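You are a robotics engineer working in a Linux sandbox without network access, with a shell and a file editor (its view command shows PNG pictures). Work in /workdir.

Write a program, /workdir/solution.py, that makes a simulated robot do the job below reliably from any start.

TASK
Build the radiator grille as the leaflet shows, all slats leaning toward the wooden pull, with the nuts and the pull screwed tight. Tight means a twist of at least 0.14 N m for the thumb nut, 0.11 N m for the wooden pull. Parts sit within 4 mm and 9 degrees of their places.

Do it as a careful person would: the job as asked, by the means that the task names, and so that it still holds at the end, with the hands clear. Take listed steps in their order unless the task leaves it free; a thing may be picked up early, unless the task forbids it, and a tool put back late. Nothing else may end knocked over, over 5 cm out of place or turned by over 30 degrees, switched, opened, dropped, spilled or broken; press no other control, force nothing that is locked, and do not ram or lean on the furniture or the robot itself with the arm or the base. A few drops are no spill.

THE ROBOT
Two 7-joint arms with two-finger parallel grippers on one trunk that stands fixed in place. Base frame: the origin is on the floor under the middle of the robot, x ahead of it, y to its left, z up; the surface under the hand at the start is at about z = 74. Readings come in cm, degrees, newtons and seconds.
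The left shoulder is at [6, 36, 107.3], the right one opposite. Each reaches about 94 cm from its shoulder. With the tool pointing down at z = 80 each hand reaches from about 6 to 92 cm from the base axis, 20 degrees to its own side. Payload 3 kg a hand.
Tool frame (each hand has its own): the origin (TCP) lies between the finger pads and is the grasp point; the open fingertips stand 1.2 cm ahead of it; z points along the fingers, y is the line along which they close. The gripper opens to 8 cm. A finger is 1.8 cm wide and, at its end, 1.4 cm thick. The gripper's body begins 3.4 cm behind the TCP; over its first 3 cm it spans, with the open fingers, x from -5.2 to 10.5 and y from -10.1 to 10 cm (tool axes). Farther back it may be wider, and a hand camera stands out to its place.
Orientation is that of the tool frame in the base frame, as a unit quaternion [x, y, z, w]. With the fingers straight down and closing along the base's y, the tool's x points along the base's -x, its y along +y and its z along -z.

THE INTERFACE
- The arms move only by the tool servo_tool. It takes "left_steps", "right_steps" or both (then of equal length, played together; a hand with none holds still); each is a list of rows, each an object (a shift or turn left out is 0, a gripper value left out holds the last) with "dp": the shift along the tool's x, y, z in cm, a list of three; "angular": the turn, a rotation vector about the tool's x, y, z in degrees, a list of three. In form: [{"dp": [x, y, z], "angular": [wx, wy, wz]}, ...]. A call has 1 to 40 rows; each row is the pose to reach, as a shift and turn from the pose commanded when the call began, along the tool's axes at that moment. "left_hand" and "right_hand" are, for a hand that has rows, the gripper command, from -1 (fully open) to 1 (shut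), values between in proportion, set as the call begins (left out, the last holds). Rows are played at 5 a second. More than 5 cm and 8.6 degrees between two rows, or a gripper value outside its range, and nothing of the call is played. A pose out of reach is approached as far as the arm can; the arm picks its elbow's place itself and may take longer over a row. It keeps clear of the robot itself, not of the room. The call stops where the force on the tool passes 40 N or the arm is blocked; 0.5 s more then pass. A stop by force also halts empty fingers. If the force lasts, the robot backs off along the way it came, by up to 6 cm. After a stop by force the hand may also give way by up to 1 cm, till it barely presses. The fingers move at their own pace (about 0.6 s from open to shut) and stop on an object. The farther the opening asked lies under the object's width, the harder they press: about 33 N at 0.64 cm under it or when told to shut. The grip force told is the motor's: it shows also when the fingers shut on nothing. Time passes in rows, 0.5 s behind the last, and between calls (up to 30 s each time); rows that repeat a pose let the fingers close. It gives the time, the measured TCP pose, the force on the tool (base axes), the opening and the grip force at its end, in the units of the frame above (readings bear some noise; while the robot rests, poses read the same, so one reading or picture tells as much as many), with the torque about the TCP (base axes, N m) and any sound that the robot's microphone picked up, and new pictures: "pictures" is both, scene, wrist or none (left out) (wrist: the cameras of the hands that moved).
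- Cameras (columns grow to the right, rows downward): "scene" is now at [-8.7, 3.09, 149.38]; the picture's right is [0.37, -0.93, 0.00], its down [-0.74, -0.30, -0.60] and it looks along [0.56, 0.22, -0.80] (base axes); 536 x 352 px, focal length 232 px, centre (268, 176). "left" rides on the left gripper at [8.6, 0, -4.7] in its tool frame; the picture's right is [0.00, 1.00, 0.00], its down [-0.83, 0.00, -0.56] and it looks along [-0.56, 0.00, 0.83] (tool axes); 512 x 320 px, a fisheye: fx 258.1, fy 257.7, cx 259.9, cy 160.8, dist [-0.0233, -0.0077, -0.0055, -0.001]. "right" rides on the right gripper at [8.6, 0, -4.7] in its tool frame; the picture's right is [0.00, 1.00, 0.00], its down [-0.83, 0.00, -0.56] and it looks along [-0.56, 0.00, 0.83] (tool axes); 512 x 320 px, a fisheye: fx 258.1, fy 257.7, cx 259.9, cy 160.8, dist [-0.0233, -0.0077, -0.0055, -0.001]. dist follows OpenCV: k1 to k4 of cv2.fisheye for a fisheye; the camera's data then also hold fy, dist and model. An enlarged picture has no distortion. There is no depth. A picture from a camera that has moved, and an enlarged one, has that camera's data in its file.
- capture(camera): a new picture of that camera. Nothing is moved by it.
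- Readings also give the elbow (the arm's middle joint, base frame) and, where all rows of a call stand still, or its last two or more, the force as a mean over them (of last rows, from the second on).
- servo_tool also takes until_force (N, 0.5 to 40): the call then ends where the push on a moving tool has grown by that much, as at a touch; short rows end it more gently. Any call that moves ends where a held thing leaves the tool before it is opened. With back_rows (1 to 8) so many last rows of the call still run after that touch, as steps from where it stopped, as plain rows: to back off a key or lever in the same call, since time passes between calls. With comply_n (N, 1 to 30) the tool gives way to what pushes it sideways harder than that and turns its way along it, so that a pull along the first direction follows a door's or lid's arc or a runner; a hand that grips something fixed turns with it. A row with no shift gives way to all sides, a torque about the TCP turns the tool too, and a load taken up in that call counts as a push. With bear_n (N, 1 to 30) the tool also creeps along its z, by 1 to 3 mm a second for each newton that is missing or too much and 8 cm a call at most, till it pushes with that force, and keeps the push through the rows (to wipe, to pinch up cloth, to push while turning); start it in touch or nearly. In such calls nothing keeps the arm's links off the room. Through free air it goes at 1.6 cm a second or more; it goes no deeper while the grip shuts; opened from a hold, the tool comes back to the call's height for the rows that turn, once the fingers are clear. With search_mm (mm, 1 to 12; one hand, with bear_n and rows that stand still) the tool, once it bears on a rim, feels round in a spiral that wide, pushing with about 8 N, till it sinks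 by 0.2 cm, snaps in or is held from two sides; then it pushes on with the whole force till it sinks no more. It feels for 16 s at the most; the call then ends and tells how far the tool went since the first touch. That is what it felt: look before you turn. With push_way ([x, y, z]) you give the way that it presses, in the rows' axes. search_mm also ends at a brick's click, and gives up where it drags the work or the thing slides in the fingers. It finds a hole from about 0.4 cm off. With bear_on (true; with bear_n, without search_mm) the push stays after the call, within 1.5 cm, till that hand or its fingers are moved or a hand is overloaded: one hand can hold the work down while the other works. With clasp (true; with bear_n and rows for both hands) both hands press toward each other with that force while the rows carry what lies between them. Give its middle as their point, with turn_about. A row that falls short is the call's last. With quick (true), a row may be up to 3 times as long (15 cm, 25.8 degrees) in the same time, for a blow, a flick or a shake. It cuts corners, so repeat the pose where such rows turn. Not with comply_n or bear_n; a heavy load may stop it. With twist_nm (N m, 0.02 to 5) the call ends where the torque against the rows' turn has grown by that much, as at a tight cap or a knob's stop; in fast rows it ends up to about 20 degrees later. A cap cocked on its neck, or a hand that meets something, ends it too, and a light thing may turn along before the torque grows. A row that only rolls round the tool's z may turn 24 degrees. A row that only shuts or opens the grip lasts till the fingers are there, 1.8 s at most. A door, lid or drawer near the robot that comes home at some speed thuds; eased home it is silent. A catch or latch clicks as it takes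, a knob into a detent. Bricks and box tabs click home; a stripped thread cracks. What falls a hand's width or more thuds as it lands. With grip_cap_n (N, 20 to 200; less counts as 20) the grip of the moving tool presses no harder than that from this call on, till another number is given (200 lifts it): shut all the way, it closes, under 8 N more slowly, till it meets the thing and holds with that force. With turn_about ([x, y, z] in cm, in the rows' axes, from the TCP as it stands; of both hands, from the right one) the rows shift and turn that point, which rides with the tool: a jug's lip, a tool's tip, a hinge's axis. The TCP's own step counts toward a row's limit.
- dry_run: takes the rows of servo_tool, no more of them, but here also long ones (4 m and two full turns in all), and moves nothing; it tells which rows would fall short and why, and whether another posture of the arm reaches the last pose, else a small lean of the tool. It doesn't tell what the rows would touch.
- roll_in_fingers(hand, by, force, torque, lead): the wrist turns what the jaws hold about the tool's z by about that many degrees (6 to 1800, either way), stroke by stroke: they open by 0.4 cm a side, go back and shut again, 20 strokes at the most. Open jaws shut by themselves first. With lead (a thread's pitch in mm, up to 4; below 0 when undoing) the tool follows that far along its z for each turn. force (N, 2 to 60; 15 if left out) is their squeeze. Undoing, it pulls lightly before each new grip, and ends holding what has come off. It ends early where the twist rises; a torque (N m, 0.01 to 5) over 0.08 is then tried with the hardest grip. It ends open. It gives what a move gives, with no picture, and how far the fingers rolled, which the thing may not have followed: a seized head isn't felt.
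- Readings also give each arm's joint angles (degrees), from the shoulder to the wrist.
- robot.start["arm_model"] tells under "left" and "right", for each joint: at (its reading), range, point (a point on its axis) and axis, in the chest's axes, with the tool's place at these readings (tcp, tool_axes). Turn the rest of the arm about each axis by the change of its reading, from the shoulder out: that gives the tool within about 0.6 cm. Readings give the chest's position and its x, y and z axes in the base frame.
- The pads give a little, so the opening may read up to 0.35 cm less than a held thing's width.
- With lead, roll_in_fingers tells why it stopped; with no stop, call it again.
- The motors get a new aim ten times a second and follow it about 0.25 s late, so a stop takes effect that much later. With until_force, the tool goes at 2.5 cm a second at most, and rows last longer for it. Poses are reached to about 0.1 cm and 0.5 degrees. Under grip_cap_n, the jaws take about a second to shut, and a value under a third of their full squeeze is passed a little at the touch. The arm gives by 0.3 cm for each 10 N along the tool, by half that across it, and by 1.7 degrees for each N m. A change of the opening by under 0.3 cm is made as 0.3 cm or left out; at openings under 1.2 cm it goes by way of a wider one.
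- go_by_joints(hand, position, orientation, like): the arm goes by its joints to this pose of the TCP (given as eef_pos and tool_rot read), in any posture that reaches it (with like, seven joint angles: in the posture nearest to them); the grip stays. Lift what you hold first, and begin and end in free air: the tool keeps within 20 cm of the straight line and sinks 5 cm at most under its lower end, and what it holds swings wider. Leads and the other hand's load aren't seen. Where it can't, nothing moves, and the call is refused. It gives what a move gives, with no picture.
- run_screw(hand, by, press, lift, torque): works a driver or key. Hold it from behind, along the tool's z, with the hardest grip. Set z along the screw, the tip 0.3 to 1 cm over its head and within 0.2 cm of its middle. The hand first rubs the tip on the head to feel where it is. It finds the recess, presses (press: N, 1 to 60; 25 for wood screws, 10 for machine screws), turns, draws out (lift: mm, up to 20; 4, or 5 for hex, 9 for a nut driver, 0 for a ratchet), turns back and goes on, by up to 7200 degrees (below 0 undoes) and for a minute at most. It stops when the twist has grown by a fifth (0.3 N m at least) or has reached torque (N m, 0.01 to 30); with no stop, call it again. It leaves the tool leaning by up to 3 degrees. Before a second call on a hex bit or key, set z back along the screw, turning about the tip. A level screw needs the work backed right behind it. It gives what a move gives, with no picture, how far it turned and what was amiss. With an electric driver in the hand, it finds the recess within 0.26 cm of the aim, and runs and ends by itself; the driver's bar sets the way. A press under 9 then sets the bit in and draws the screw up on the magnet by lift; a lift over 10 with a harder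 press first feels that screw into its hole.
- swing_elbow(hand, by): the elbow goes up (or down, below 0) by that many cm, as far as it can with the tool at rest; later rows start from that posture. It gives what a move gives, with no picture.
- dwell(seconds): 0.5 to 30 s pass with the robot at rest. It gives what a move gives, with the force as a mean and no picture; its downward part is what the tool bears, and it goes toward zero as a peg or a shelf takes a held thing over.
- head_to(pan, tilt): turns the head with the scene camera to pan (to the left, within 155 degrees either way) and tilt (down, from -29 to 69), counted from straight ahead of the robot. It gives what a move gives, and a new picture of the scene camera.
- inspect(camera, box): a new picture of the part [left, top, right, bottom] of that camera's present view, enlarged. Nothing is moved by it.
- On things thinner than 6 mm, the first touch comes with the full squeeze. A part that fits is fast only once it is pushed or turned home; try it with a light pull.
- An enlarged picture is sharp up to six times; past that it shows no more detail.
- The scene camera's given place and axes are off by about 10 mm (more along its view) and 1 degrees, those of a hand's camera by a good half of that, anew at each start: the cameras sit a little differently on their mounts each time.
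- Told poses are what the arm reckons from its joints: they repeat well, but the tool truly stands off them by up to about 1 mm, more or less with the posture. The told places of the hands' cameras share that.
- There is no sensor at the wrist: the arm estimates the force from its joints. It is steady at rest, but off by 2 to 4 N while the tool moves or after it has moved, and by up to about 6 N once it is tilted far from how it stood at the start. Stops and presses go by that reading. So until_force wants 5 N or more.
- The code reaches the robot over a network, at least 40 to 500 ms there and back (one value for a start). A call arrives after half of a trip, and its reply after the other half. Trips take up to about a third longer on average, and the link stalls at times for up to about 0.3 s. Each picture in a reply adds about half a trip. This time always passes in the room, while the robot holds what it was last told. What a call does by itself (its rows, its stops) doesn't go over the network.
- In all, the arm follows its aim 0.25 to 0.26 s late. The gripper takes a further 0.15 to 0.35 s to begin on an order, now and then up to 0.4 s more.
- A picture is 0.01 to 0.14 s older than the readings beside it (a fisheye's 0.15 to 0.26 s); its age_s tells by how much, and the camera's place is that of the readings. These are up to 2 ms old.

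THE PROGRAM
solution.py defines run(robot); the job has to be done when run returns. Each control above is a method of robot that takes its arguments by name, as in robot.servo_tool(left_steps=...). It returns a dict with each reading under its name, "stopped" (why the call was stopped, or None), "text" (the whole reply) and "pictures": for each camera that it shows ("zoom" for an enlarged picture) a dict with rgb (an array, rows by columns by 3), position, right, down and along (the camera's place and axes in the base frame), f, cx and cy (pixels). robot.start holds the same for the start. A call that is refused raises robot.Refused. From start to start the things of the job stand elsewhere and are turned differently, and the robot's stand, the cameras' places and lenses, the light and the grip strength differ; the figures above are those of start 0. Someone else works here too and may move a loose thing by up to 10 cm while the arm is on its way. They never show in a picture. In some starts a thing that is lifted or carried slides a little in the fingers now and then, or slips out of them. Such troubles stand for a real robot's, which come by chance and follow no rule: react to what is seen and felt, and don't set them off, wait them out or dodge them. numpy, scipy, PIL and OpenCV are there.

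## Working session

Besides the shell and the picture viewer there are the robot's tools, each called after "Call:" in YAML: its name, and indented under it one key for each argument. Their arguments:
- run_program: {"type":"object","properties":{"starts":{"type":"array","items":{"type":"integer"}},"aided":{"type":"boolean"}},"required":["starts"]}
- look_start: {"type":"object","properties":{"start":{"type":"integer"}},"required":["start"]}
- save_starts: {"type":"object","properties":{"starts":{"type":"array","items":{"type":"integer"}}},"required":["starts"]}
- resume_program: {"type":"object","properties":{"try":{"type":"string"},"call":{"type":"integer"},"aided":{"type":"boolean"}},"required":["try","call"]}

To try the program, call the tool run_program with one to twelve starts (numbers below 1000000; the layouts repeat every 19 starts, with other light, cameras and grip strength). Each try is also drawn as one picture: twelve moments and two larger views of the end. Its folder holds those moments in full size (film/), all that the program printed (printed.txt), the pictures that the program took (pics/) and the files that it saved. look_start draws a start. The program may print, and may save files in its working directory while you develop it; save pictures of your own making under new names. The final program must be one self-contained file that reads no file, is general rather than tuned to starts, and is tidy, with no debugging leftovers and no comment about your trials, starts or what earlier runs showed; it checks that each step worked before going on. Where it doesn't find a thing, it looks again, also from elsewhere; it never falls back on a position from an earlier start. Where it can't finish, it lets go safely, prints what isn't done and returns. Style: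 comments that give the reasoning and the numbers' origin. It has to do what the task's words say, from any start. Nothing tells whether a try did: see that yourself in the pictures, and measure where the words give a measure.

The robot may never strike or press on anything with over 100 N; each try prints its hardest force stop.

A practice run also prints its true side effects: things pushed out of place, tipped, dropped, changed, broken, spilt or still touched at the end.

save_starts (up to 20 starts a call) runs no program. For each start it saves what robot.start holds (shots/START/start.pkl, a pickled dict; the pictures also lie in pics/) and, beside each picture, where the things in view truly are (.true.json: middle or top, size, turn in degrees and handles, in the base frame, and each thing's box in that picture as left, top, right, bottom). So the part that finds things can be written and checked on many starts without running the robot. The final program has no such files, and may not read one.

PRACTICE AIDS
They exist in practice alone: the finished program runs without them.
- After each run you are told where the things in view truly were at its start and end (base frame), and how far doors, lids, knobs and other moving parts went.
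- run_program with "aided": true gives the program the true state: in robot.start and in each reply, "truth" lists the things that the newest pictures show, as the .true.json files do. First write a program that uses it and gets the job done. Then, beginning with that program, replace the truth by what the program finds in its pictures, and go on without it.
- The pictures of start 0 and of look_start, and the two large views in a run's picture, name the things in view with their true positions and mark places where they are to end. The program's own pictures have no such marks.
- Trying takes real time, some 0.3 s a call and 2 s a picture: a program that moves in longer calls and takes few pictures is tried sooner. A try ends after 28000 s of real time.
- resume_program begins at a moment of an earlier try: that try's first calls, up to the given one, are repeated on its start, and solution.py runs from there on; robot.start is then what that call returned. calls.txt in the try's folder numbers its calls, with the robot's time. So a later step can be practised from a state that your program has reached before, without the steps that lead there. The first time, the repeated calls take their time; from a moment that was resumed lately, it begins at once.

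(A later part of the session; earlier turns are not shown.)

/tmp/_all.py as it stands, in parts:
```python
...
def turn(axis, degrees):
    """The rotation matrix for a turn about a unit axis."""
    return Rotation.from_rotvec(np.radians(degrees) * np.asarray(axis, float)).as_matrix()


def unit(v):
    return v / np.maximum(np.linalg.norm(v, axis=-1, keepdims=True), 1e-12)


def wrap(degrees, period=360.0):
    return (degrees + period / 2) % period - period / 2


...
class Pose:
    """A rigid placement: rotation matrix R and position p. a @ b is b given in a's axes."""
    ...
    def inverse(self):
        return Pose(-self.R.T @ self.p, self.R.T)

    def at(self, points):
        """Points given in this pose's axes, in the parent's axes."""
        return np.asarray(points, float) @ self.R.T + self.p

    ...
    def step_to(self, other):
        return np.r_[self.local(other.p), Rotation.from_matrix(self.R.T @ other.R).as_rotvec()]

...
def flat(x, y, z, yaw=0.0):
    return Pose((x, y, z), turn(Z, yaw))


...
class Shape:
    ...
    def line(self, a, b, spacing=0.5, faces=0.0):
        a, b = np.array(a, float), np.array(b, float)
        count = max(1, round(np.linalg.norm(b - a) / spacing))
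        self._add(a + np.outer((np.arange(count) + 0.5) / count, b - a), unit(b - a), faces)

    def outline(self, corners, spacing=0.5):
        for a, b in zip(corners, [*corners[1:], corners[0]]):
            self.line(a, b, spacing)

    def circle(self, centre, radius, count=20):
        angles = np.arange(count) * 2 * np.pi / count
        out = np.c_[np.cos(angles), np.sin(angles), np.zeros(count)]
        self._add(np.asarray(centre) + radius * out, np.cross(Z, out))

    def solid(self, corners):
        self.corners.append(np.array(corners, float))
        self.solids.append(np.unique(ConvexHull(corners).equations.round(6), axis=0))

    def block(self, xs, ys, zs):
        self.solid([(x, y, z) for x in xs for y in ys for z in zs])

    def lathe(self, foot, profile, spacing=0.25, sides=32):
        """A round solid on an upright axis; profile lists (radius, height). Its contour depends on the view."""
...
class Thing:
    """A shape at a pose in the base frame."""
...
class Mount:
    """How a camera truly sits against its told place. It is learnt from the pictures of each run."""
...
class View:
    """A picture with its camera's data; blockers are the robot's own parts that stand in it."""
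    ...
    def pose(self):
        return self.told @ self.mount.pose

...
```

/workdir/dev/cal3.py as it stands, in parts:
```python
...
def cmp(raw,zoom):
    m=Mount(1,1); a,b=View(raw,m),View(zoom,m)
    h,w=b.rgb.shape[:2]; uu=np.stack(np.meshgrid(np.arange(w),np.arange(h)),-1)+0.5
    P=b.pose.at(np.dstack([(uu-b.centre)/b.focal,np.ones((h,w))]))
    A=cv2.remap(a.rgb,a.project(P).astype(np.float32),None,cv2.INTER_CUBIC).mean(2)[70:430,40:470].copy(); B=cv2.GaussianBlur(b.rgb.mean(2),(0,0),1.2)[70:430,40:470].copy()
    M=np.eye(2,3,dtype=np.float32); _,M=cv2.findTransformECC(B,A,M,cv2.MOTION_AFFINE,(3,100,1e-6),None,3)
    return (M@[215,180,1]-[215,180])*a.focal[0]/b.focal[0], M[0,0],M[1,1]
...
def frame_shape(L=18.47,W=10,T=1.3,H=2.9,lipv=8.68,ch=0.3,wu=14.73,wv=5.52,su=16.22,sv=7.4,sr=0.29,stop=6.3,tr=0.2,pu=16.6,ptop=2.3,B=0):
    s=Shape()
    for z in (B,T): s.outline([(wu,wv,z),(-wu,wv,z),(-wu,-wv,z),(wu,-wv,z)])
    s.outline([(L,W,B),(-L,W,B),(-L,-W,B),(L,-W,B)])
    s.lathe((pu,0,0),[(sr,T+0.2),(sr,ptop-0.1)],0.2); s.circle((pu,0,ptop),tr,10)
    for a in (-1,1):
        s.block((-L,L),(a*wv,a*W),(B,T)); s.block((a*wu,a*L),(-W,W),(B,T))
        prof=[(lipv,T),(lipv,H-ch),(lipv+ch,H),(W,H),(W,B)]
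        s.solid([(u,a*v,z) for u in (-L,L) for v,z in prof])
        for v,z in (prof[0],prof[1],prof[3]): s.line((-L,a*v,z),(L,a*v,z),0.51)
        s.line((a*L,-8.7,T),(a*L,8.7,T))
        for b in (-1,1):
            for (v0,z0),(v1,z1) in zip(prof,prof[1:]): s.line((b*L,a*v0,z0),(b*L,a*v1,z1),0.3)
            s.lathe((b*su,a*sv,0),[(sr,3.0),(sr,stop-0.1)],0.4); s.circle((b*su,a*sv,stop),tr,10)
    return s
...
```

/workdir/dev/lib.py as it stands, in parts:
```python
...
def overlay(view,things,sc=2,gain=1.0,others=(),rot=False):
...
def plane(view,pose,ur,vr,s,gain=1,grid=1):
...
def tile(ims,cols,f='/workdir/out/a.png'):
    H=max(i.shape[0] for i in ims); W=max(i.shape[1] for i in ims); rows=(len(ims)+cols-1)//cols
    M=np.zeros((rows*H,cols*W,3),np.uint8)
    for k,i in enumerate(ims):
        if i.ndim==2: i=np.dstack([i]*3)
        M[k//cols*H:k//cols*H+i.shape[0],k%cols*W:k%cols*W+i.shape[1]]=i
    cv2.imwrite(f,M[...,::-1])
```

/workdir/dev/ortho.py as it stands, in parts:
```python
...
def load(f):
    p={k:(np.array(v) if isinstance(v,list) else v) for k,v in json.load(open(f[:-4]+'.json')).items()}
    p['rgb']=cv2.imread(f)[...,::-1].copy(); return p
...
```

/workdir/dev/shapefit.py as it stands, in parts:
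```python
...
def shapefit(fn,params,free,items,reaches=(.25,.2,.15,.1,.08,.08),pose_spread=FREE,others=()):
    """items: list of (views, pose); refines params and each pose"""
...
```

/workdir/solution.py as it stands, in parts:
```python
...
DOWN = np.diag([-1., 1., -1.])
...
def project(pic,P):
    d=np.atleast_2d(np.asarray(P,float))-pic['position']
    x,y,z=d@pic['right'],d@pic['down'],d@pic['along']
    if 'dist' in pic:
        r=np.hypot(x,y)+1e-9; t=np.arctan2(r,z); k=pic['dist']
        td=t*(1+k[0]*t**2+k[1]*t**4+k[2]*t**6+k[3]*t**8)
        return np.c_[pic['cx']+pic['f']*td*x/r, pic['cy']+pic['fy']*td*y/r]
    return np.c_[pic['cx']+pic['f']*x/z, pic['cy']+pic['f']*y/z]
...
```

View /workdir/out/a.png

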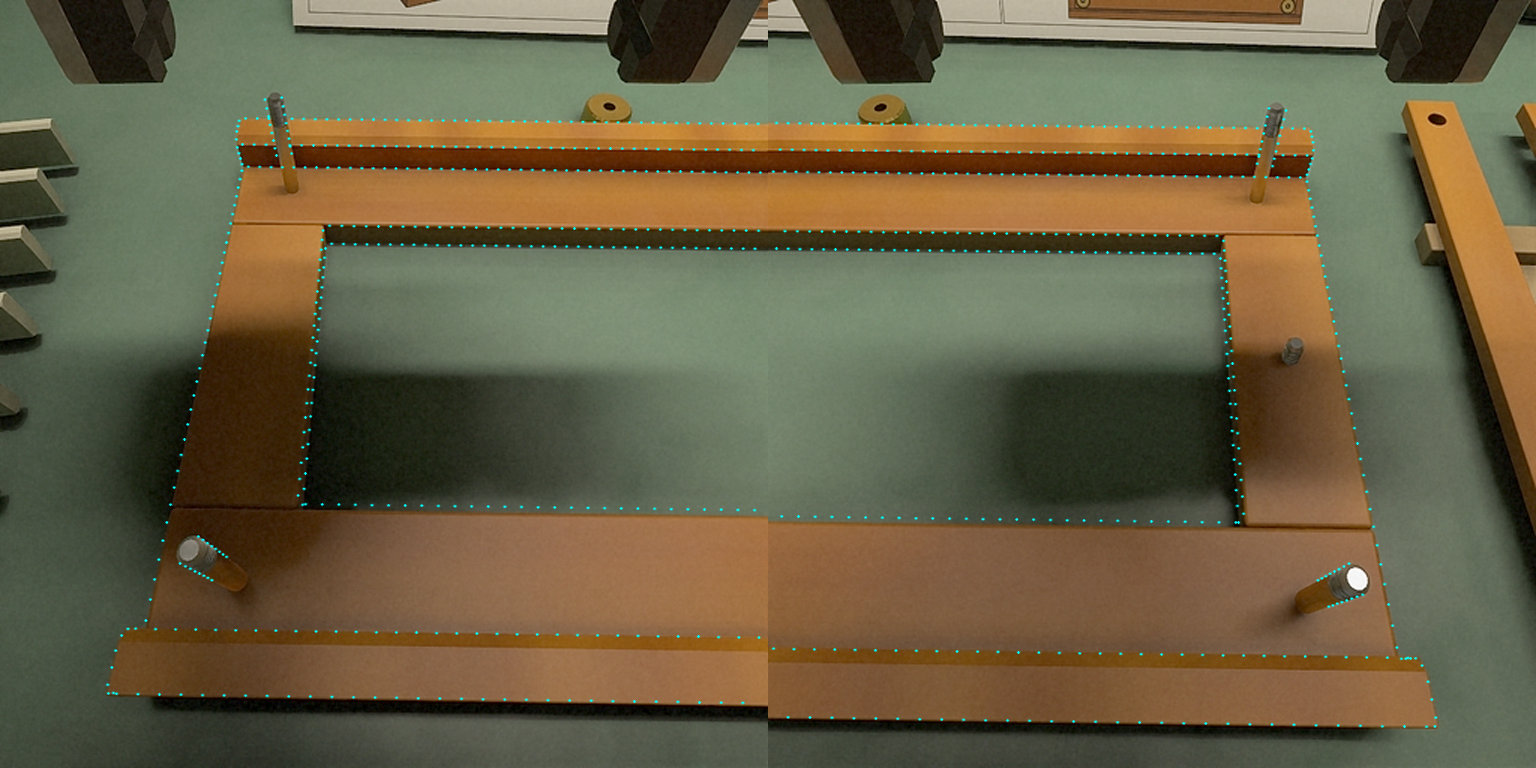

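```bash
cd /workdir/dev; sed -i 's/np.ones((h,w))\]))/np.ones((h,w))])*25)/; s/(sr,ptop-0.1)\],0.2)/(sr,ptop-0.1)],0.23)/; s/(sr,stop-0.1)\],0.4)/(sr,stop-0.1)],0.41)/' cal3.py; python3 cal3.py
```

```text
(array([-1.515, -0.501]), np.float32(1.0008267), np.float32(0.99967986))
(array([ 0.965, -0.439]), np.float32(0.9940389), np.float32(0.99958473))
(array([-1.229, -1.225]), np.float32(1.000584), np.float32(1.0019861))
(array([-0.782, -0.7  ]), np.float32(1.0000246), np.float32(0.999592))
(array([-1.033, -1.365]), np.float32(1.0033356), np.float32(1.0036777))
(array([-0.524, -0.624]), np.float32(1.0002569), np.float32(0.9992177))
(array([-0.741, -0.658]), np.float32(1.0003444), np.float32(0.99959576))
{'T': (1.302, 0.002), 'H': (2.91, 0.003), 'lipv': (8.672, 0.001), 'ch': (0.317, 0.003), 'wu': (14.727, 0.003), 'wv': (5.516, 0.001), 'su': (16.208, 0.003), 'sv': (7.402, 0.002), 'sr': (0.29, 0.001), 'L': (18.476, 0.003), 'stop': (6.138, 0.004), 'tr': (0.192, 0.002), 'pu': (16.707, 0.005), 'ptop': (2.451, 0.008)} rms 0.4800392140625946
```

View /workdir/out/a.png

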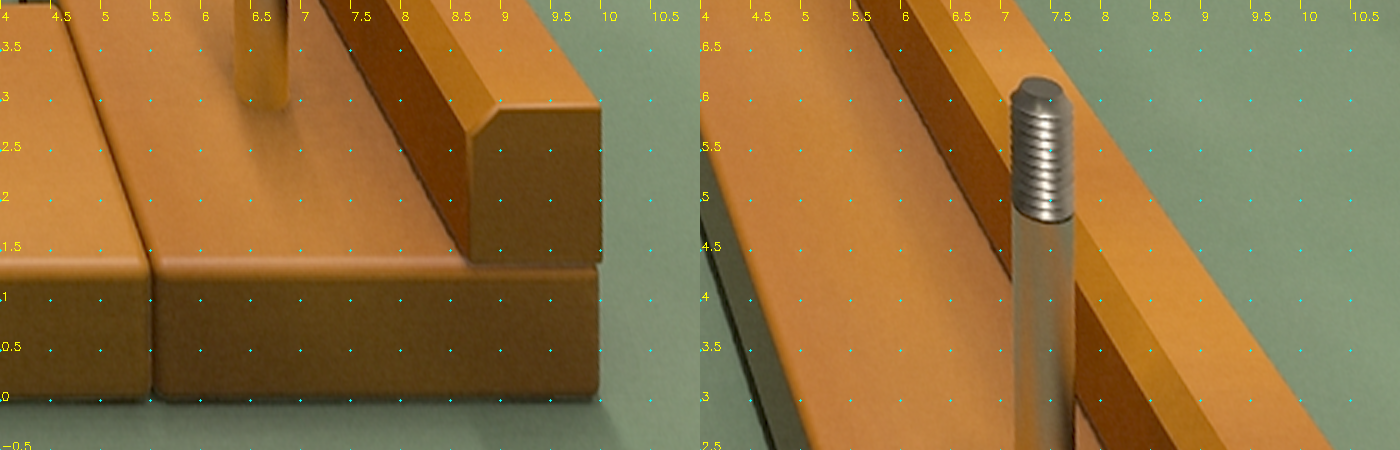

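```bash
cd /workdir/dev; cat > cal4.py <<'E'
from shapefit import *
import io,contextlib,inspect
with contextlib.redirect_stdout(io.StringIO()):
    from cal3 import V5,V6,V7,D,mL,mR
def dflt(f): return {k:v.default for k,v in inspect.signature(f).parameters.items()}
def rail(L=17.5,W=1.1,H=3.0,hu=16.2,hr=0.38,u0=0.0,p=2.55,tn=0.577,w=0.8,zb=0.6,z1=2.8,d1=0.0,z2=2.83,d2=0.28):
    s=Shape(); prof=[(-L,0),(-L,H)]; solids=[]; cur=[(-L,zb),(-L,H)]
    for k in range(11):
        c=lambda z: u0+(k-5)*p+(z-1.8)*tn
        left=[(c(z1)-w/2+d1,H),(c(z1)-w/2,z1),(c(zb)-w/2,zb)]; right=[(c(zb)+w/2,zb),(c(z2)+w/2,z2),(c(z2)+w/2+d2,H)]
        prof+=left+right; solids.append(cur+left); cur=right
    prof+=[(L,H),(L,0)]; solids.append(cur+[(L,H),(L,zb)])
    for q in solids: s.solid([(u,v,z) for u,z in q for v in (-W,W)])
    s.block((-L,L),(-W,W),(0,zb))
    for v in (-W,W): s.outline([(u,v,z) for u,z in prof],0.317)
    for u,z in prof: s.line((u,-W,z),(u,W,z),0.317)
    for a in (-1,1): s.circle((a*hu,0,H),hr)
    return s
def strip(L=17.5,W=1.1,H=0.8,hu=16.2,hr=0.38):
    s=Shape(); s.block((-L,L),(-W,W),(0,H)); c=[(L,W),(-L,W),(-L,-W),(L,-W)]
    for z in (0,H): s.outline([(u,v,z) for u,v in c],0.317)
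    for a in (-1,1): s.circle((a*hu,0,H),hr)
    return s
if __name__=='__main__':
    P,poses=shapefit(rail,dflt(rail),['W','H','hu','hr','u0','p','tn','w','zb','z1','d1','z2','d2'],[(V6[2:4]+V6[5:6],flat(42.2,15.4,74,-90)),(V5[3:5],flat(34.4,10.4,74,-91))],reaches=(.4,.3,.2,.15,.1,.08,.08))
    print([(p.p,p.yaw) for p in poses])
    t=Thing('r',rail(**P),poses[0]); side=t.pose@Pose((0,-1.1,0),np.column_stack([X,Z,Y]))
    ims=[overlay(V6[3],[t],1.2,2,rot=True), plane(V6[3],side,(11,18),(-0.5,4),110,3,.5)]
    P,poses=shapefit(strip,dflt(strip),['W','hu','hr'],[(V5[:1],flat(50.5,-12.1,75.2,-2)),(V5[:1],flat(50.3,-17.5,75.2,-2))],pose_spread=np.array([1,1,0,0,0,.1]))
    print([(p.p,p.yaw) for p in poses])
    sl=flat(34.6,42.7,74,8)
    ims.append(plane(V5[6],sl@Pose((0,-8.5,0),np.column_stack([X,Z,Y])),(-2,5),(-0.5,4),90,3,.5))
    ims.append(plane(V5[0],flat(50.4,-14.8,75.2,88),(-5,5),(-14,-6),60,1,1))
    tile(ims,2)
E
python3 cal4.py
```

```text
{'W': (1.088, 0.003), 'H': (2.983, 0.008), 'hu': (16.233, 0.013), 'hr': (0.399, 0.009), 'u0': (-0.089, 0.007), 'p': (2.576, 0.001), 'tn': (0.622, 0.003), 'w': (0.808, 0.006), 'zb': (0.588, 0.007), 'z1': (3.058, 0.012), 'd1': (-0.013, 0.005), 'z2': (3.076, 0.011), 'd2': (-0.276, 0.006)} rms 0.6902739649682155
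[(array([42.231, 15.388, 73.848]), np.float64(-90.2700875576754)), (array([34.439, 10.456, 73.927]), np.float64(-90.70380244843484))]
{'W': (1.083, 0.002), 'hu': (16.209, 0.01), 'hr': (0.4, 0.004)} rms 0.47784688124737257
[(array([ 50.592, -11.996,  75.2  ]), np.float64(-2.5003282162769587)), (array([ 50.354, -17.351,  75.2  ]), np.float64(-2.663620199332808))]
```

View /workdir/out/a.png

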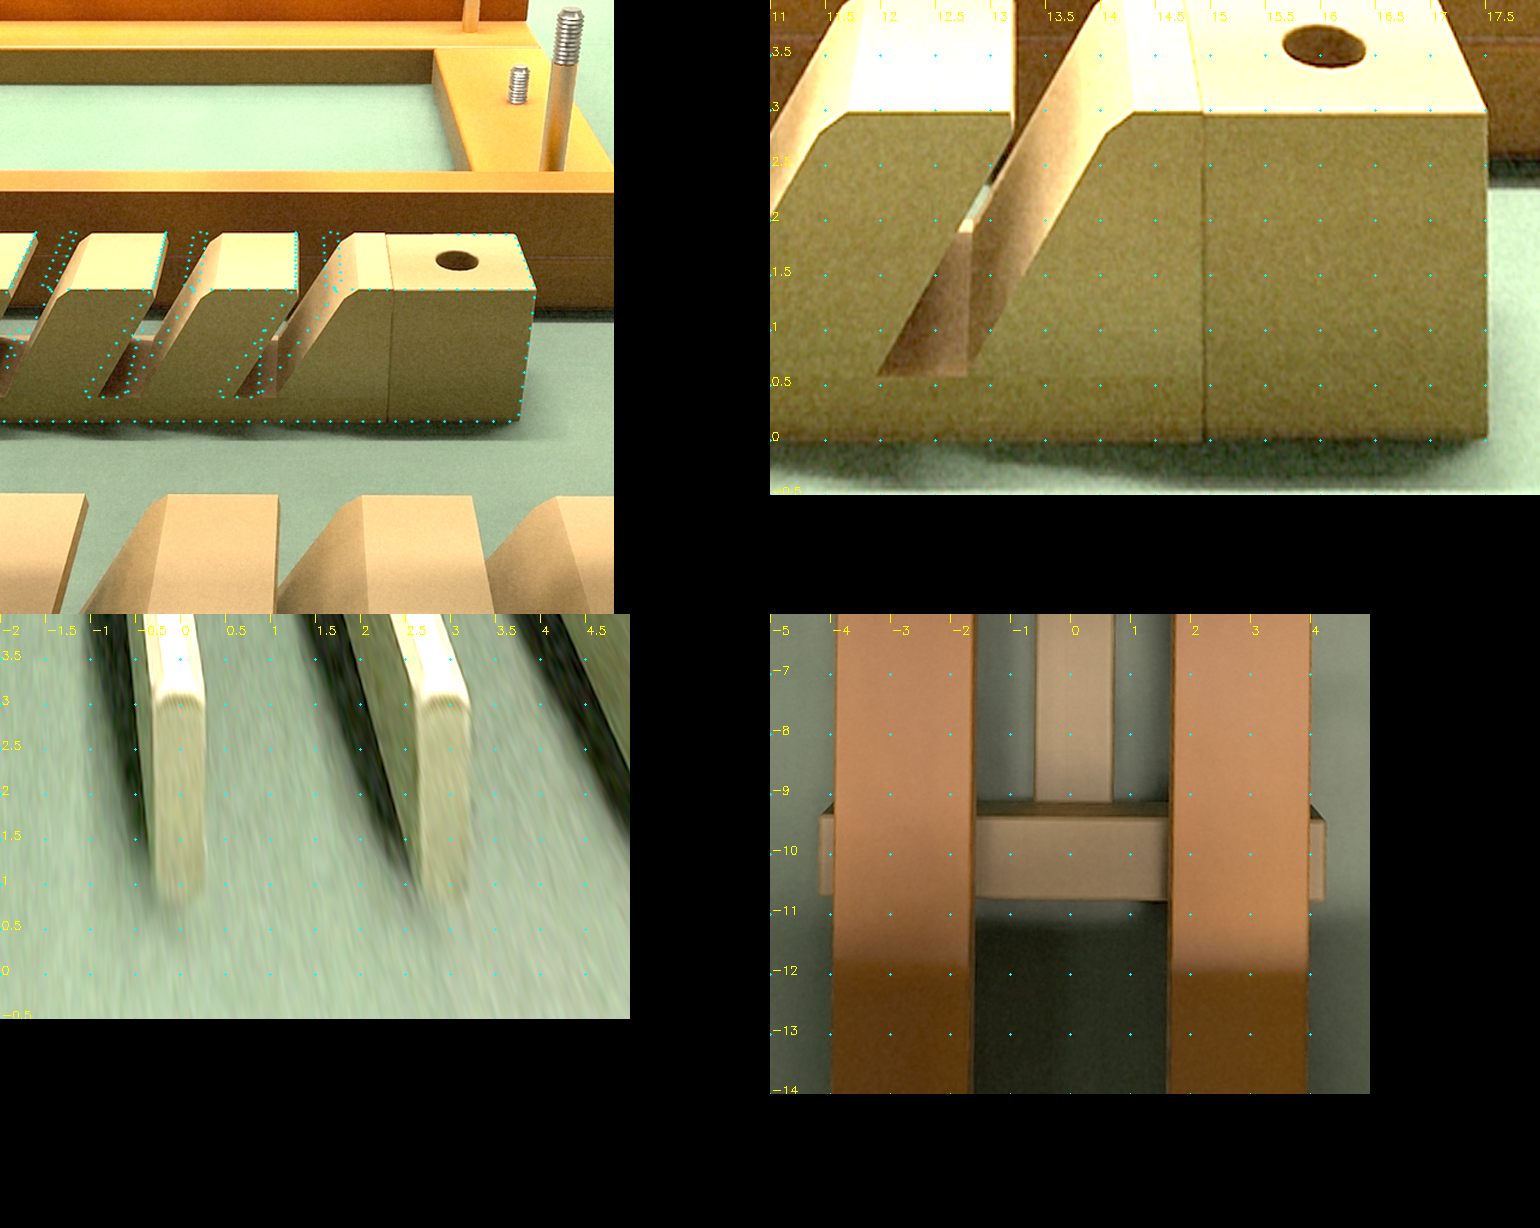

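```bash
cd /workdir/dev; cat > cal5.py <<'E'
from cal4 import *
P=dflt(rail); P.update(p=2.6,u0=0.06,hr=0.4)
P,poses=shapefit(rail,P,['W','H','hu','hr','u0','p','tn','w','zb','z1','d1','z2','d2'],[(V6[2:4]+V6[5:6],flat(42.23,15.39,73.9,-90.27)),(V5[3:5],flat(34.44,10.45,73.95,-90.7))],reaches=(.15,.12,.1,.08,.08))
t=Thing('r',rail(**P),poses[0]); ims=[overlay(V6[2],[t],1,2,rot=True)]
def ray(v,px,z):
    d=v.pose.R@np.r_[(np.array(px)+0.5-v.centre)/v.focal,1]; return v.pose.p+d*(z-v.pose.p[2])/d[2]
def nut(r=1.1,h=1.0,c=0.1,rt=1.0,hr=0.3):
    s=Shape(); s.lathe((0,0,0),[(r,c),(r,h-c)],0.27); s.circle((0,0,h),hr,16); s.circle((0,0,h-c),r,32); s.circle((0,0,c),r,32); s.circle((0,0,h),rt,32); s.solid([(rt*np.cos(a),rt*np.sin(a),z) for a in np.arange(16)*np.pi/8 for z in (0,h)]); return s
v=V6[1]; g=v.rgb; m=(g[...,0]>g[...,1]*1.2); ys,xs=np.nonzero(m); c=ray(v,(xs.mean(),ys.mean()),74.6)
P,poses=shapefit(nut,dflt(nut),['r','h','rt','hr'],[([v],flat(c[0],c[1],74))],pose_spread=np.array([1,1,0,0,0,0])); t=Thing('n',nut(**P),poses[0]); print(t.pose.p)
ims.append(overlay(v,[t],1,2,rot=True))
def pull(rf=1.15,hf=1.3,rn=0.85,h2=2.0,h3=2.8,rh=1.5,h4=3.2,h5=4.4,rt=1.25,h6=4.65,hr=0.3):
    s=Shape(); prof=[(rf,0),(rf,hf),(rn,h2),(rn,h3),(rh,h4),(rh,h5),(rt,h6)]
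    s.lathe((0,0,0),prof,0.2937)
    s.circle((0,0,0),rf,32); s.circle((0,0,0),hr,12); s.circle((0,0,h6),rt,32); s.circle((0,0,h4),rh,32); s.circle((0,0,h5),rh,32)
    return s
cs=[]
for v in V7[:3]:
    g=v.rgb; m=cv2.morphologyEx((g[...,0]>g[...,1]*1.35).astype(np.uint8),cv2.MORPH_OPEN,np.ones((7,7))); n,l,st,ce=cv2.connectedComponentsWithStats(m); k=1+st[1:,4].argmax(); cs.append(ray(v,ce[k],75.3))
print(cs); c=cs[0]
a=turn(Z,83)@np.array([np.cos(.1),0,np.sin(.1)]); u=unit(np.cross(Z,a)); R=np.column_stack([u,np.cross(a,u),a])
P=dflt(pull); pose=Pose(c-2.5*a,R)
t=Thing('p',pull(**P),pose); print(fit(V7[:3],{t:np.array([1,1,1,.2,.2,0])},reaches=(.6,.5,.4,.3,.3,.2)))
for _ in range(2):
    P,poses=shapefit(pull,P,['rf','hf','rn','h2','h3','rh','h4','h5','rt','h6'],[(V7[:3],t.pose)],pose_spread=np.array([1,1,1,.2,.2,0]),reaches=(.2,.15,.1,.08)); t=Thing('p',pull(**P),poses[0])
print(t.pose.p,t.pose.R[:,2])
ims+= [overlay(v,[t],1,2,rot=True) for v in V7[:3]]
tile(ims,3)
E
python3 cal5.py
```

```text
{'W': (1.103, 0.002), 'H': (2.998, 0.006), 'hu': (16.232, 0.004), 'hr': (0.4, 0.003), 'u0': (0.034, 0.005), 'p': (2.605, 0.0), 'tn': (0.569, 0.002), 'w': (0.824, 0.004), 'zb': (0.596, 0.006), 'z1': (2.792, 0.01), 'd1': (-0.022, 0.004), 'z2': (2.769, 0.012), 'd2': (0.292, 0.006)} rms 0.5325562041577833
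{'r': (1.103, 0.005), 'h': (1.241, 0.024), 'rt': (1.003, 0.004), 'hr': (0.295, 0.006)} rms 0.48485541158933815
[ 55.951 -27.057  74.   ]
[array([ 78.501, -20.803,  75.3  ]), array([ 78.58 , -21.217,  75.3  ]), array([ 78.623, -20.242,  75.3  ])]
[np.float64(0.5868945868945868)]
{'rf': (1.103, 0.004), 'hf': (1.312, 0.038), 'rn': (0.815, 0.007), 'h2': (2.054, 0.039), 'h3': (2.865, 0.024), 'rh': (1.402, 0.003), 'h4': (3.324, 0.007), 'h5': (4.4, 0.008), 'rt': (1.128, 0.007), 'h6': (4.662, 0.006)} rms 0.7344747033150174
{'rf': (1.103, 0.004), 'hf': (1.29, 0.037), 'rn': (0.815, 0.007), 'h2': (2.043, 0.04), 'h3': (2.869, 0.023), 'rh': (1.403, 0.003), 'h4': (3.315, 0.007), 'h5': (4.387, 0.009), 'rt': (1.127, 0.007), 'h6': (4.66, 0.006)} rms 0.698728198270198
[ 78.312 -23.13   74.961] [0.093 0.991 0.093]
```

View /workdir/out/a.png

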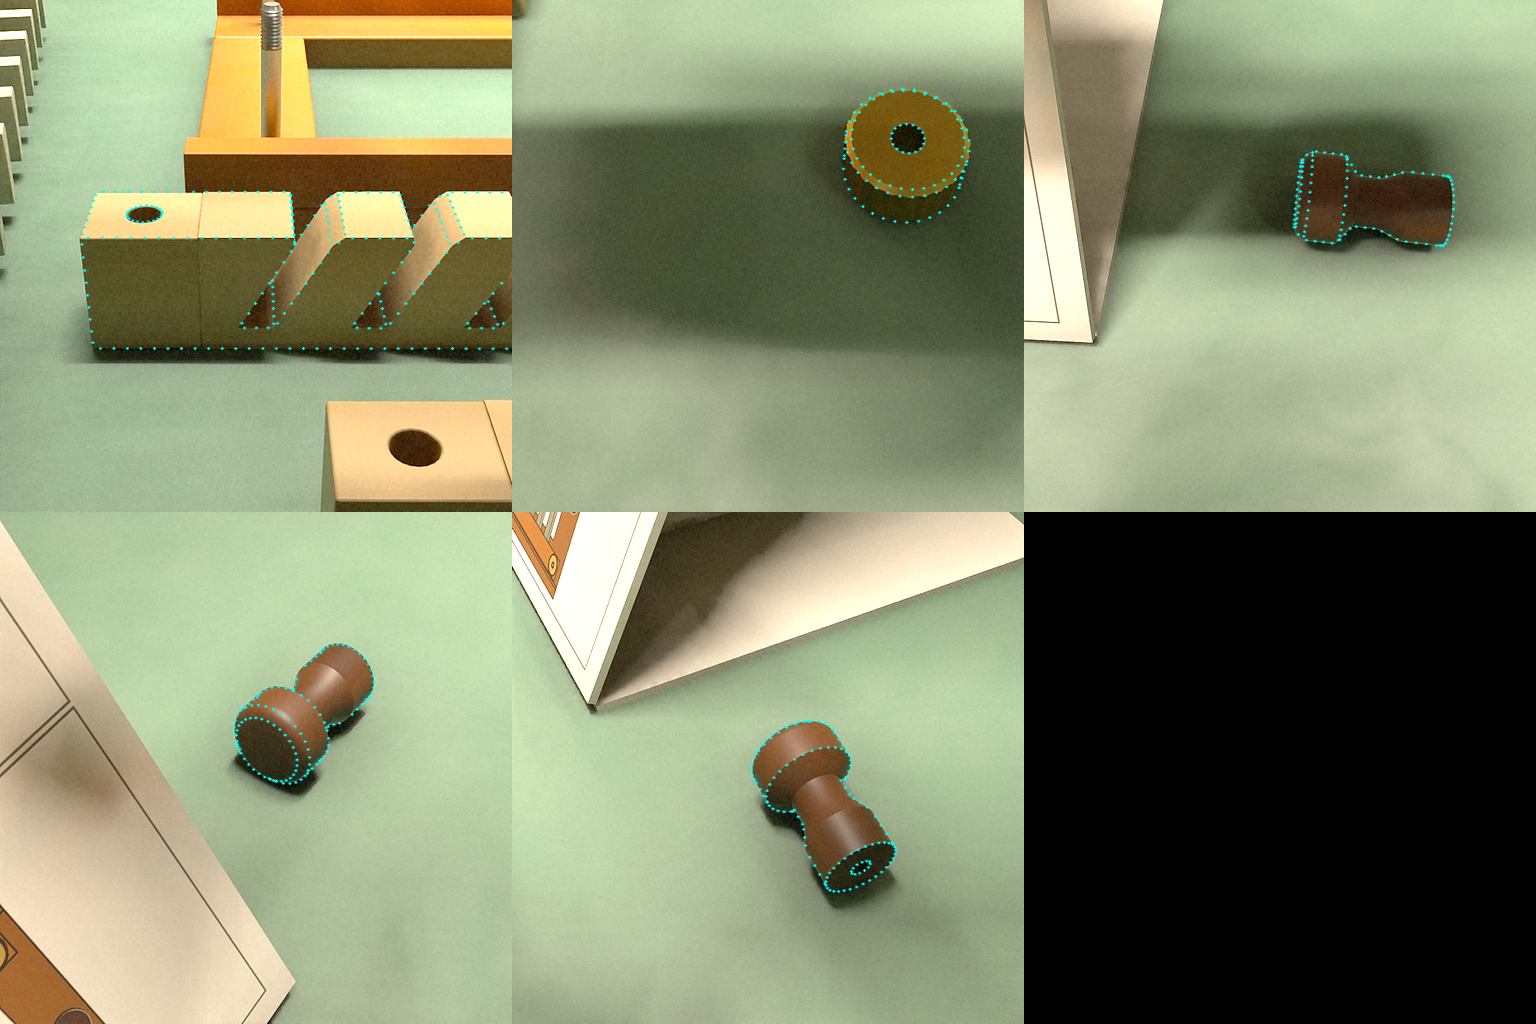

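```bash
cd /workdir/dev/src; cat > 15_parts.py <<'E'
# ----------------------------------------------------------------------------------------------
# The kit, in cm, as measured in enlarged pictures. Each part's origin is the middle of its
# underside, with x along its length. The frame's +x points to the pull, a rail's the way it leans.
# ----------------------------------------------------------------------------------------------

TABLE = 74.0                      # the work surface, from the robot's description
STUD_X, STUD_Y, STUD_TOP = 16.2, 7.4, 6.2
PULL_STUD_X, PULL_STUD_TOP = 16.7, 2.55
FRAME_BED = 1.4                   # the face that the rails lie on
BAR_HALF_LENGTH, BAR_HALF_WIDTH, BAR_HOLE = 17.5, 1.1, 0.4
RAIL_HEIGHT, STRIP_HEIGHT = 3.0, 0.8
STRIP_REST = 1.2                  # the strips wait on a stand this high
SLOTS, SLOT_PITCH, LEAN = 11, 2.6, 30.0
SLAT_HALF_LENGTH, SLAT_HALF_THICKNESS, SLAT_HEIGHT = 8.5, 0.3, 2.4
SLAT_REST = 0.6                   # the slats wait on edge in a rack, this far above the table
NUT_RADIUS, NUT_HEIGHT = 1.1, 1.2
PULL_PROFILE = [(1.1, 0), (1.1, 1.3), (0.81, 2.05), (0.81, 2.87), (1.4, 3.3), (1.4, 4.4), (1.13, 4.66)]
PULL_HEIGHT = 4.66
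PULL_SLOPE = 5.2                  # degrees; lying down, the pull rests on the rims of its foot and its head
THREAD_MM = 1.0


def slot_middle(k, height):
    """Where the middle line of slot k (0 is farthest from the pull) is at a height above the rail's underside."""
    return (k - SLOTS // 2) * SLOT_PITCH + (height - 1.8) * np.tan(np.radians(LEAN))


def frame_shape():
    shape = Shape()
    # The boards' edges are rounded, so their contours show a little inside the true corners.
    length, low, bed = 18.48, 0.08, FRAME_BED - 0.02
    for z in (low, bed):
        shape.outline([(14.73, 5.52, z), (-14.73, 5.52, z), (-14.73, -5.52, z), (14.73, -5.52, z)], 0.6)
    shape.outline([(length, 10, low), (-length, 10, low), (-length, -10, low), (length, -10, low)], 0.6)
    lip = [(8.67, bed), (8.67, 2.68), (8.99, 2.99), (10, 2.99), (10, low)]
    for side in (-1, 1):
        shape.block((-length, length), (side * 5.52, side * 10), (low, bed))
        shape.block((side * 14.73, side * length), (-10, 10), (low, bed))
        shape.solid([(x, side * y, z) for x in (-length, length) for y, z in lip])
        shape.line((side * length, -8.67, bed), (side * length, 8.67, bed), 0.4)
        for y, z in (lip[0], lip[1], lip[3]):
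            shape.line((-length, side * y, z), (length, side * y, z), 0.6)
        for end in (-1, 1):
            for (y0, z0), (y1, z1) in zip(lip, lip[1:]):
                shape.line((end * length, side * y0, z0), (end * length, side * y1, z1), 0.4)
            shape.lathe((end * STUD_X, side * STUD_Y, 0), [(0.29, 3.0), (0.29, STUD_TOP - 0.1)], 0.4, 16)
    return shape


def bar_holes(shape, height):
    for end in (-1, 1):
        shape.circle((end * STUD_X, 0, height), BAR_HOLE)


def rail_shape():
    shape = Shape()
    length, width, top, floor, half = BAR_HALF_LENGTH, BAR_HALF_WIDTH, RAIL_HEIGHT, 0.6, 0.41
    profile, teeth = [(-length, 0), (-length, top)], []
    wall = [(-length, floor), (-length, top)]
    for k in range(SLOTS):
        over = [(slot_middle(k, 2.8) - half, top), (slot_middle(k, 2.8) - half, 2.8),
                (slot_middle(k, floor) - half, floor)]
        teeth.append(wall + over)
        wall = [(slot_middle(k, floor) + half, floor), (slot_middle(k, 2.77) + half, 2.77),
                (slot_middle(k, 2.77) + half + 0.29, top)]
        profile += over + wall
    profile += [(length, top), (length, 0)]
    for tooth in [*teeth, wall + [(length, top), (length, floor)]]:
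        shape.solid([(x, y, z) for x, z in tooth for y in (-width, width)])
    shape.block((-length, length), (-width, width), (0, floor))
    for y in (-width, width):
        shape.outline([(x, y, z) for x, z in profile], 0.6)
    for x, z in profile:
        if z in (0, top):
            shape.line((x, -width, z), (x, width, z), 0.45)
    bar_holes(shape, top)
    return shape


def strip_shape():
    shape = Shape()
    length, width = BAR_HALF_LENGTH, BAR_HALF_WIDTH - 0.01
    shape.block((-length, length), (-width, width), (0, STRIP_HEIGHT))
    for z in (0, STRIP_HEIGHT):
        for side in (-1, 1):
            shape.line((-length, side * width, z), (length, side * width, z), 0.6)
            shape.line((side * length, -width, z), (side * length, width, z), 0.25)
    bar_holes(shape, STRIP_HEIGHT)
    return shape


def slat_shape():
    shape = Shape()
    length, half, top, bevel = SLAT_HALF_LENGTH, SLAT_HALF_THICKNESS, SLAT_HEIGHT, 0.1
    section = [(half, bevel), (half, top - bevel), (half - bevel, top), (bevel - half, top),
               (-half, top - bevel), (-half, bevel), (bevel - half, 0), (half - bevel, 0)]
    shape.solid([(x, y, z) for x in (-length, length) for y, z in section])
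    for side in (-1, 1):
        for z in (bevel, top - bevel):
            shape.line((-length, side * half, z), (length, side * half, z), 0.5)
        for z in (0, top):
            shape.line((side * length, bevel - half, z), (side * length, half - bevel, z), 0.07)
        for y in (-half, half):
            shape.line((side * length, y, bevel), (side * length, y, top - bevel), 0.3)
    return shape


def nut_shape():
    shape = Shape()
    shape.lathe((0, 0, 0), [(NUT_RADIUS, 0.1), (NUT_RADIUS, NUT_HEIGHT - 0.1)], 0.15)
    shape.lathe((0, 0, 0), [(1.0, NUT_HEIGHT - 0.11), (1.0, NUT_HEIGHT)], 1.0)
    shape.circle((0, 0, NUT_HEIGHT), 0.3, 24)
    for z in (0.1, NUT_HEIGHT - 0.1):
        shape.circle((0, 0, z), NUT_RADIUS, 40)
    return shape


def pull_shape():
    shape = Shape()
    shape.lathe((0, 0, 0), PULL_PROFILE, 0.15)
    for radius, z in (PULL_PROFILE[0], *PULL_PROFILE[4:]):
        shape.circle((0, 0, z), radius, 32)
    shape.circle((0, 0, 0), 0.3, 10)
    return shape


SHAPES = {"frame": frame_shape(), "rail": rail_shape(), "strip": strip_shape(), "slat": slat_shape(),
          "nut": nut_shape(), "pull": pull_shape()}


def part(name, pose):
    return Thing(name, SHAPES[name], pose)


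E
cat > 30_arm.py <<'E'
# ----------------------------------------------------------------------------------------------
# The arms
# ----------------------------------------------------------------------------------------------

class Trouble(Exception):
    """A step didn't work out; the message says what was seen or felt."""


class Chain:
    """An arm's kinematics, from robot.start["arm_model"]."""

    def __init__(self, start, side):
        model, chest = start["arm_model"][side], np.array(start["chest position"])
        self.rest, self.limits = np.array(model["at"], float), np.array(model["range"], float)
        self.points, self.axes = model["point"] + chest, unit(np.array(model["axis"], float))
        self.tool = Pose(model["tcp"] + chest, Rotation.from_matrix(np.transpose(model["tool_axes"])).as_matrix())

    def forward(self, joints):
        """The tool's pose, and a point and the axis of each joint."""
        carried, points, axes = Pose(), [], []
        turns = Rotation.from_rotvec(self.axes * np.radians(joints - self.rest)[:, None]).as_matrix()
        for point, axis, R in zip(self.points, self.axes, turns):
            points.append(carried.at(point))
            axes.append(carried.R @ axis)
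            carried = carried @ Pose(point - R @ point, R)
        return carried @ self.tool, np.array(points), np.array(axes)

    def solve(self, pose, seed):
        """Joint angles for a pose, with the elbow upright unless a joint's end asks otherwise; or None."""
        joints = np.array(seed, float)
        low, high = self.limits[:, 0] + 6, self.limits[:, 1] - 6
        upright = np.array([0, 0, 0.02, 0, 0, 0, 0])
        for round_ in range(90):
            tool, points, axes = self.forward(joints)
            miss = np.r_[pose.p - tool.p, 30 * Rotation.from_matrix(pose.R @ tool.R.T).as_rotvec()]
            slopes = np.radians(np.vstack([np.cross(axes, tool.p - points).T, 30 * axes.T]))
            if round_ < 20:  # at first the last joint turns freely, so that it takes the short way to its range
                joints[6] = wrap(joints[6] - self.limits[6].mean()) + self.limits[6].mean()
            beyond = (joints - joints.clip(low, high)) * (round_ >= 20)
            stiff = np.hypot(upright * (0.05 if round_ >= 60 else 1), 0.5 * (beyond != 0))
            wanted = np.where(beyond != 0, -beyond, -joints * (round_ < 60))
            step = np.linalg.solve(slopes.T @ slopes + np.diag(stiff ** 2 + 1e-3), slopes.T @ miss + stiff ** 2 * wanted)
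            joints += step * min(1, 20 / max(np.abs(step).max(), 1e-9))
            if np.linalg.norm(miss) < 0.02 and np.abs(step).max() < 0.1 and np.abs(joints - joints.clip(low, high)).max() < 1:
                return joints
        return None


class Arm:
    def __init__(self, robot, side):
        self.robot, self.side = robot, side
        self.sign = 1 if side == "left" else -1
        self.chain = Chain(robot.start, side)
        self.mount = Mount(0.7, 0.7)
        self.note(robot.start)
        self.pose = self.measured
        self.told_camera = self.pose.inverse() @ View(robot.start["pictures"][side], self.mount).told

    def note(self, reply):
        self.reply = reply
        self.measured = Pose(reply[self.side + "_eef_pos"], Rotation.from_quat(reply[self.side + "_tool_rot"]).as_matrix())
        self.joints = np.array(reply[self.side + "_joint angles"], float)
        self.width = reply[self.side + "_grip_width"]
        self.force = np.array(reply[self.side + "_contact_force"])

    def rest(self):
        """Waits out the last of the motion (pictures are a quarter second old) and takes the pose as read."""
        self.note(self.robot.dwell(seconds=0.5))
        self.pose = self.measured

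    def posture(self, pose):
        return self.chain.solve(pose, self.chain.rest)

    def travel(self, pose):
        joints = self.posture(pose)
        if joints is None:
            raise Trouble(f"the {self.side} hand can't reach {pose.p.round()}")
        self.note(self.robot.go_by_joints(hand=self.side, position=pose.p.tolist(), like=joints.tolist(),
                                          orientation=Rotation.from_matrix(pose.R).as_quat().tolist()))
        self.rest()
E
cd /workdir; cat > dev/build.py <<'E'
import sys,glob,re
# build.py [extra.py] : src + optional test main;  --final strips the debug lines
final='--final' in sys.argv; extra=[a for a in sys.argv[1:] if not a.startswith('--')]
src=''.join(open(f).read() for f in sorted(glob.glob('/workdir/dev/src/*.py')))
for f in extra: src+='\n\n'+open(f).read()
if final: src=''.join(l for l in src.splitlines(True) if not l.rstrip().endswith('#DBG'))
open('/workdir/solution.py','w').write(src.rstrip()+'\n')
compile(src,'solution.py','exec')
E
cat > dev/t1.py <<'E'
import pickle,time
np.set_printoptions(precision=2,suppress=True,linewidth=170)
def run(robot):
    L,R=Arm(robot,'left'),Arm(robot,'right')
    def tr(A,pose):
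        t0=A.reply['clock']; q=A.posture(pose); A.travel(pose)
        print(A.side,pose.p,'dt %.1f'%(A.reply['clock']-t0),'err',pose.step_to(A.measured)*[1,1,1,57,57,57],q,A.joints,A.reply[A.side+'_elbow'])
    tr(R,Pose((45,-36,112),DOWN)); tr(L,Pose((45,34,112),DOWN))
    tr(L,Pose((50.2,10.2,88),turn(Z,-82)@DOWN))
    tr(L,Pose((50.2,10.2,88),turn(Z,99)@DOWN))
    tr(L,Pose((30,14,88),turn(Z,-90)@DOWN))
    tr(L,Pose((55,0,88),turn(X,30)@DOWN))
    tr(L,Pose((55,25,88),turn(X,-30)@DOWN))
    # the left gripper in front of the head, from two sides
    out=[]
    for yaw in (-90,0):
        tr(L,Pose((42,12,118),turn(Y,-35)@turn(Z,yaw)@DOWN))
        r=robot.head_to(pan=10,tilt=28)
        v=View(r['pictures']['scene'],Mount(1,1)); u=v.project(L.pose.at([2,0,-10])).astype(int)
        p=robot.inspect(camera='scene',box=[int(u[0]-100),int(u[1]-66),int(u[0]+100),int(u[1]+66)])['pictures']['zoom']
        out.append((p,L.pose.p,L.pose.R))
    pickle.dump(out,open('grip.pkl','wb'))
    t=time.time(); c0=robot.dwell(seconds=0.5)['clock']; time.sleep(3); c1=robot.dwell(seconds=0.5)['clock']; print(c1-c0,time.time()-t)
E
python3 dev/build.py dev/t1.py; cd dev; python3 - <<'E'
from lib import *
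import time
st=pickle.load(open('/workdir/shots/3/start.pkl','rb'))
c=Chain(st,'left')
for p,R in (((50.2,10.2,88),turn(Z,99)@DOWN),((50.2,10.2,88),turn(Z,-82)@DOWN),((30,14,88),turn(Z,-90)@DOWN),((27,14,77),turn(Z,-90)@DOWN),((55,0,88),turn(X,30)@DOWN),((42,12,118),turn(Y,-35)@turn(Z,-90)@DOWN),((42,12,118),turn(Y,-35)@DOWN),((82,47,77),turn(Z,79)@DOWN),((27,47,77),turn(Z,78)@DOWN),((35,61,77),turn(Z,83)@DOWN)):
    t=time.time(); q=c.solve(Pose(p,R),c.rest); print(p,q,None if q is None else c.forward(q)[1][3],round(time.time()-t,3))
E
```

```text
(50.2, 10.2, 88) [ 78.809  18.006 -47.131 134.386  23.037  35.361 113.001] [ 14.856  22.339 135.62 ] 0.014
(50.2, 10.2, 88) [ 29.752  11.978   0.486 135.215  -0.187  32.812 -51.603] [ 18.658  28.66  136.502] 0.005
(30, 14, 88) None None 0.018
(27, 14, 77) [ 39.921  12.995  -2.799 168.    -33.938  -1.154 -18.862] [ 17.858  26.578 136.24 ] 0.007
(55, 0, 88) [ 42.072  35.286   0.492  95.501 -23.091  72.013  54.21 ] [ 24.495  19.184 128.334] 0.005
(42, 12, 118) [ 38.696 -37.731   0.773 147.499 -29.756  45.919 -34.214] [ -4.077  43.906 137.337] 0.006
(42, 12, 118) [ 38.687 -37.738   0.77  147.501 -29.751  45.917  55.771] [ -4.08   43.907 137.335] 0.008
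(82, 47, 77) [-7.892 64.333 -0.593 61.617  0.66  54.058 70.475] [ 37.738  40.461 113.559] 0.005
(27, 47, 77) None None 0.018
(35, 61, 77) [-38.435  17.307  -1.411 156.666   4.011   6.05   39.242] [ 19.403  46.871 135.019] 0.01
```

```bash
cd /workdir/dev; cat > truth.py <<'E'
from lib import *
def truth(s):
    T={}
    for c in ('scene','left','right'):
        for t in json.load(open(f'/workdir/shots/{s}/pics/000_{c}.true.json'))['things']: T[(t['name'],tuple(t['centre']))]=t
    out={}
    for t in T.values():
        n={'grille frame':'frame','slotted rail':'rail','cover strip':'strip','louvre slat':'slat'}[t['name']]
        out.setdefault(n,[]).append(flat(t['centre'][0],t['centre'][1],t['foot_top_z'][0],t['yaw']+(90 if n=='slat' else 0)))
    return out
E
python3 - <<'E'
from truth import *
from scipy.optimize import least_squares
st=pickle.load(open('/workdir/shots/3/start.pkl','rb'))
c=Chain(st,'left')
print(c.points,c.rest)
for j4 in (160,165,168,170,172,174):
    p=c.forward(np.array([0,0,0,j4,0,20,0.]))[1]; print(j4,np.linalg.norm(p[5]-[6,36,107.3]))
def scan(pose,m=3):
    out=[]
    for j5 in range(-150,151,30):
      best=None
      for j3 in (-40,0,40):
        def f(x):
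            q=np.r_[x[:4],j5,x[4:]]; t=c.forward(q)[0]; return np.r_[t.p-pose.p,30*Rotation.from_matrix(pose.R@t.R.T).as_rotvec()]
        lo=np.delete(c.limits[:,0]+m,4); hi=np.delete(c.limits[:,1]-m,4); lo[-1]=-500; hi[-1]=500
        r=least_squares(f,[-20-j3,15,j3,160,0,40],bounds=(lo,hi))
        if r.cost<1e-3 and (best is None or abs(r.x[2])<abs(best[2])): best=np.r_[r.x[:4],j5,r.x[4:]]
      if best is not None: p=c.forward(best)[1]; print('   ',best.round(),p[3].round(),p[5].round())
for z in (77,82):
    print(z); scan(Pose((27,46.8,z),turn(Z,78)@DOWN))
print('tilt'); scan(Pose((27,46.8,77),turn(Z,78)@turn(Y,15)@DOWN))
print('3'); scan(Pose((34.6,42.7,82),turn(Z,98)@DOWN))
E
```

```text
[[  6.    35.98 107.3 ]
 [  6.    35.98 107.3 ]
 [  6.66  35.91 138.89]
 [ 14.82  34.73 138.72]
 [ 48.52  29.84 119.14]
 [ 48.52  29.84 119.14]
 [ 57.23  28.57 108.44]] [  5.72   1.21   2.51 130.82  -0.08  48.     8.3 ]
160 29.182001506052302
165 26.370505055351288
168 24.670085318643952
170 23.532650793541144
172 22.393365675660956
174 21.25343209163209
77
    [ -23.   19.  -13.  154. -150.   -9.  192.] [ 22.  45. 135.] [31. 55. 98.]
    [ -23.   17.  -21.  161. -120.   -7.  155.] [ 20.  45. 135.] [25. 55. 98.]
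    [-32.  17.  21. 161. 120.  -7. -53.] [ 22.  42. 135.] [33. 40. 98.]
    [-31.  19.  13. 154. 150.  -9. -91.] [ 22.  44. 135.] [36. 45. 98.]
82
    [  11.   12.  -47.  156. -150.  -18.  193.] [ 19.  40. 137.] [ 31.  55. 103.]
    [  34.   22.  -76.  162. -120.  -24.  159.] [ 22.  35. 136.] [ 26.  56. 103.]
    [-89.  22.  76. 162. 120. -24. -58.] [ 14.  49. 136.] [ 33.  41. 103.]
    [-65.  12.  47. 156. 150. -18. -92.] [ 17.  44. 137.] [ 36.  45. 103.]
tilt
    [ -38.   27.   -6.  146. -150.  -22.  185.] [ 22.  50. 132.] [31. 60. 95.]
    [-143.   66.   67.  167.  -90.   60.   93.] [-14.  60. 117.] [20. 54. 97.]
    [-115.   26.   56.  170.  -60.   19.   80.] [  5.  55. 134.] [19. 52. 97.]
    [  3.   9. -23. 170.  60.  19.  -1.] [ 19.  38. 137.] [27. 44. 99.]
    [ 67.  48. -73. 167.  90.  60. -15.] [ 23.  16. 127.] [29. 44. 99.]
    [ -73.   33.   43.  146.  150.  -22. -106.] [ 18.  56. 131.] [37. 53. 96.]
3
    [  17.   18.  -38.  145. -150.  -23. -129.] [ 23.  36. 135.] [ 41.  49. 103.]
    [-124.   62.   83.  166.  -90.   62.  139.] [ -3.  64. 121.] [ 28.  48. 103.]
    [-119.   17.   89.  169.  -60.   20.  126.] [  9.  48. 137.] [ 27.  47. 103.]
    [ 93.  17. -89. 169.  60.  20.  44.] [ 14.  26. 137.] [ 29.  36. 103.]
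    [ 97.  62. -83. 166.  90.  61.  31.] [ 10.   7. 121.] [ 31.  35. 103.]
    [-44.  18.  38. 145. 150. -23. -61.] [ 21.  43. 135.] [ 43.  40. 103.]
```

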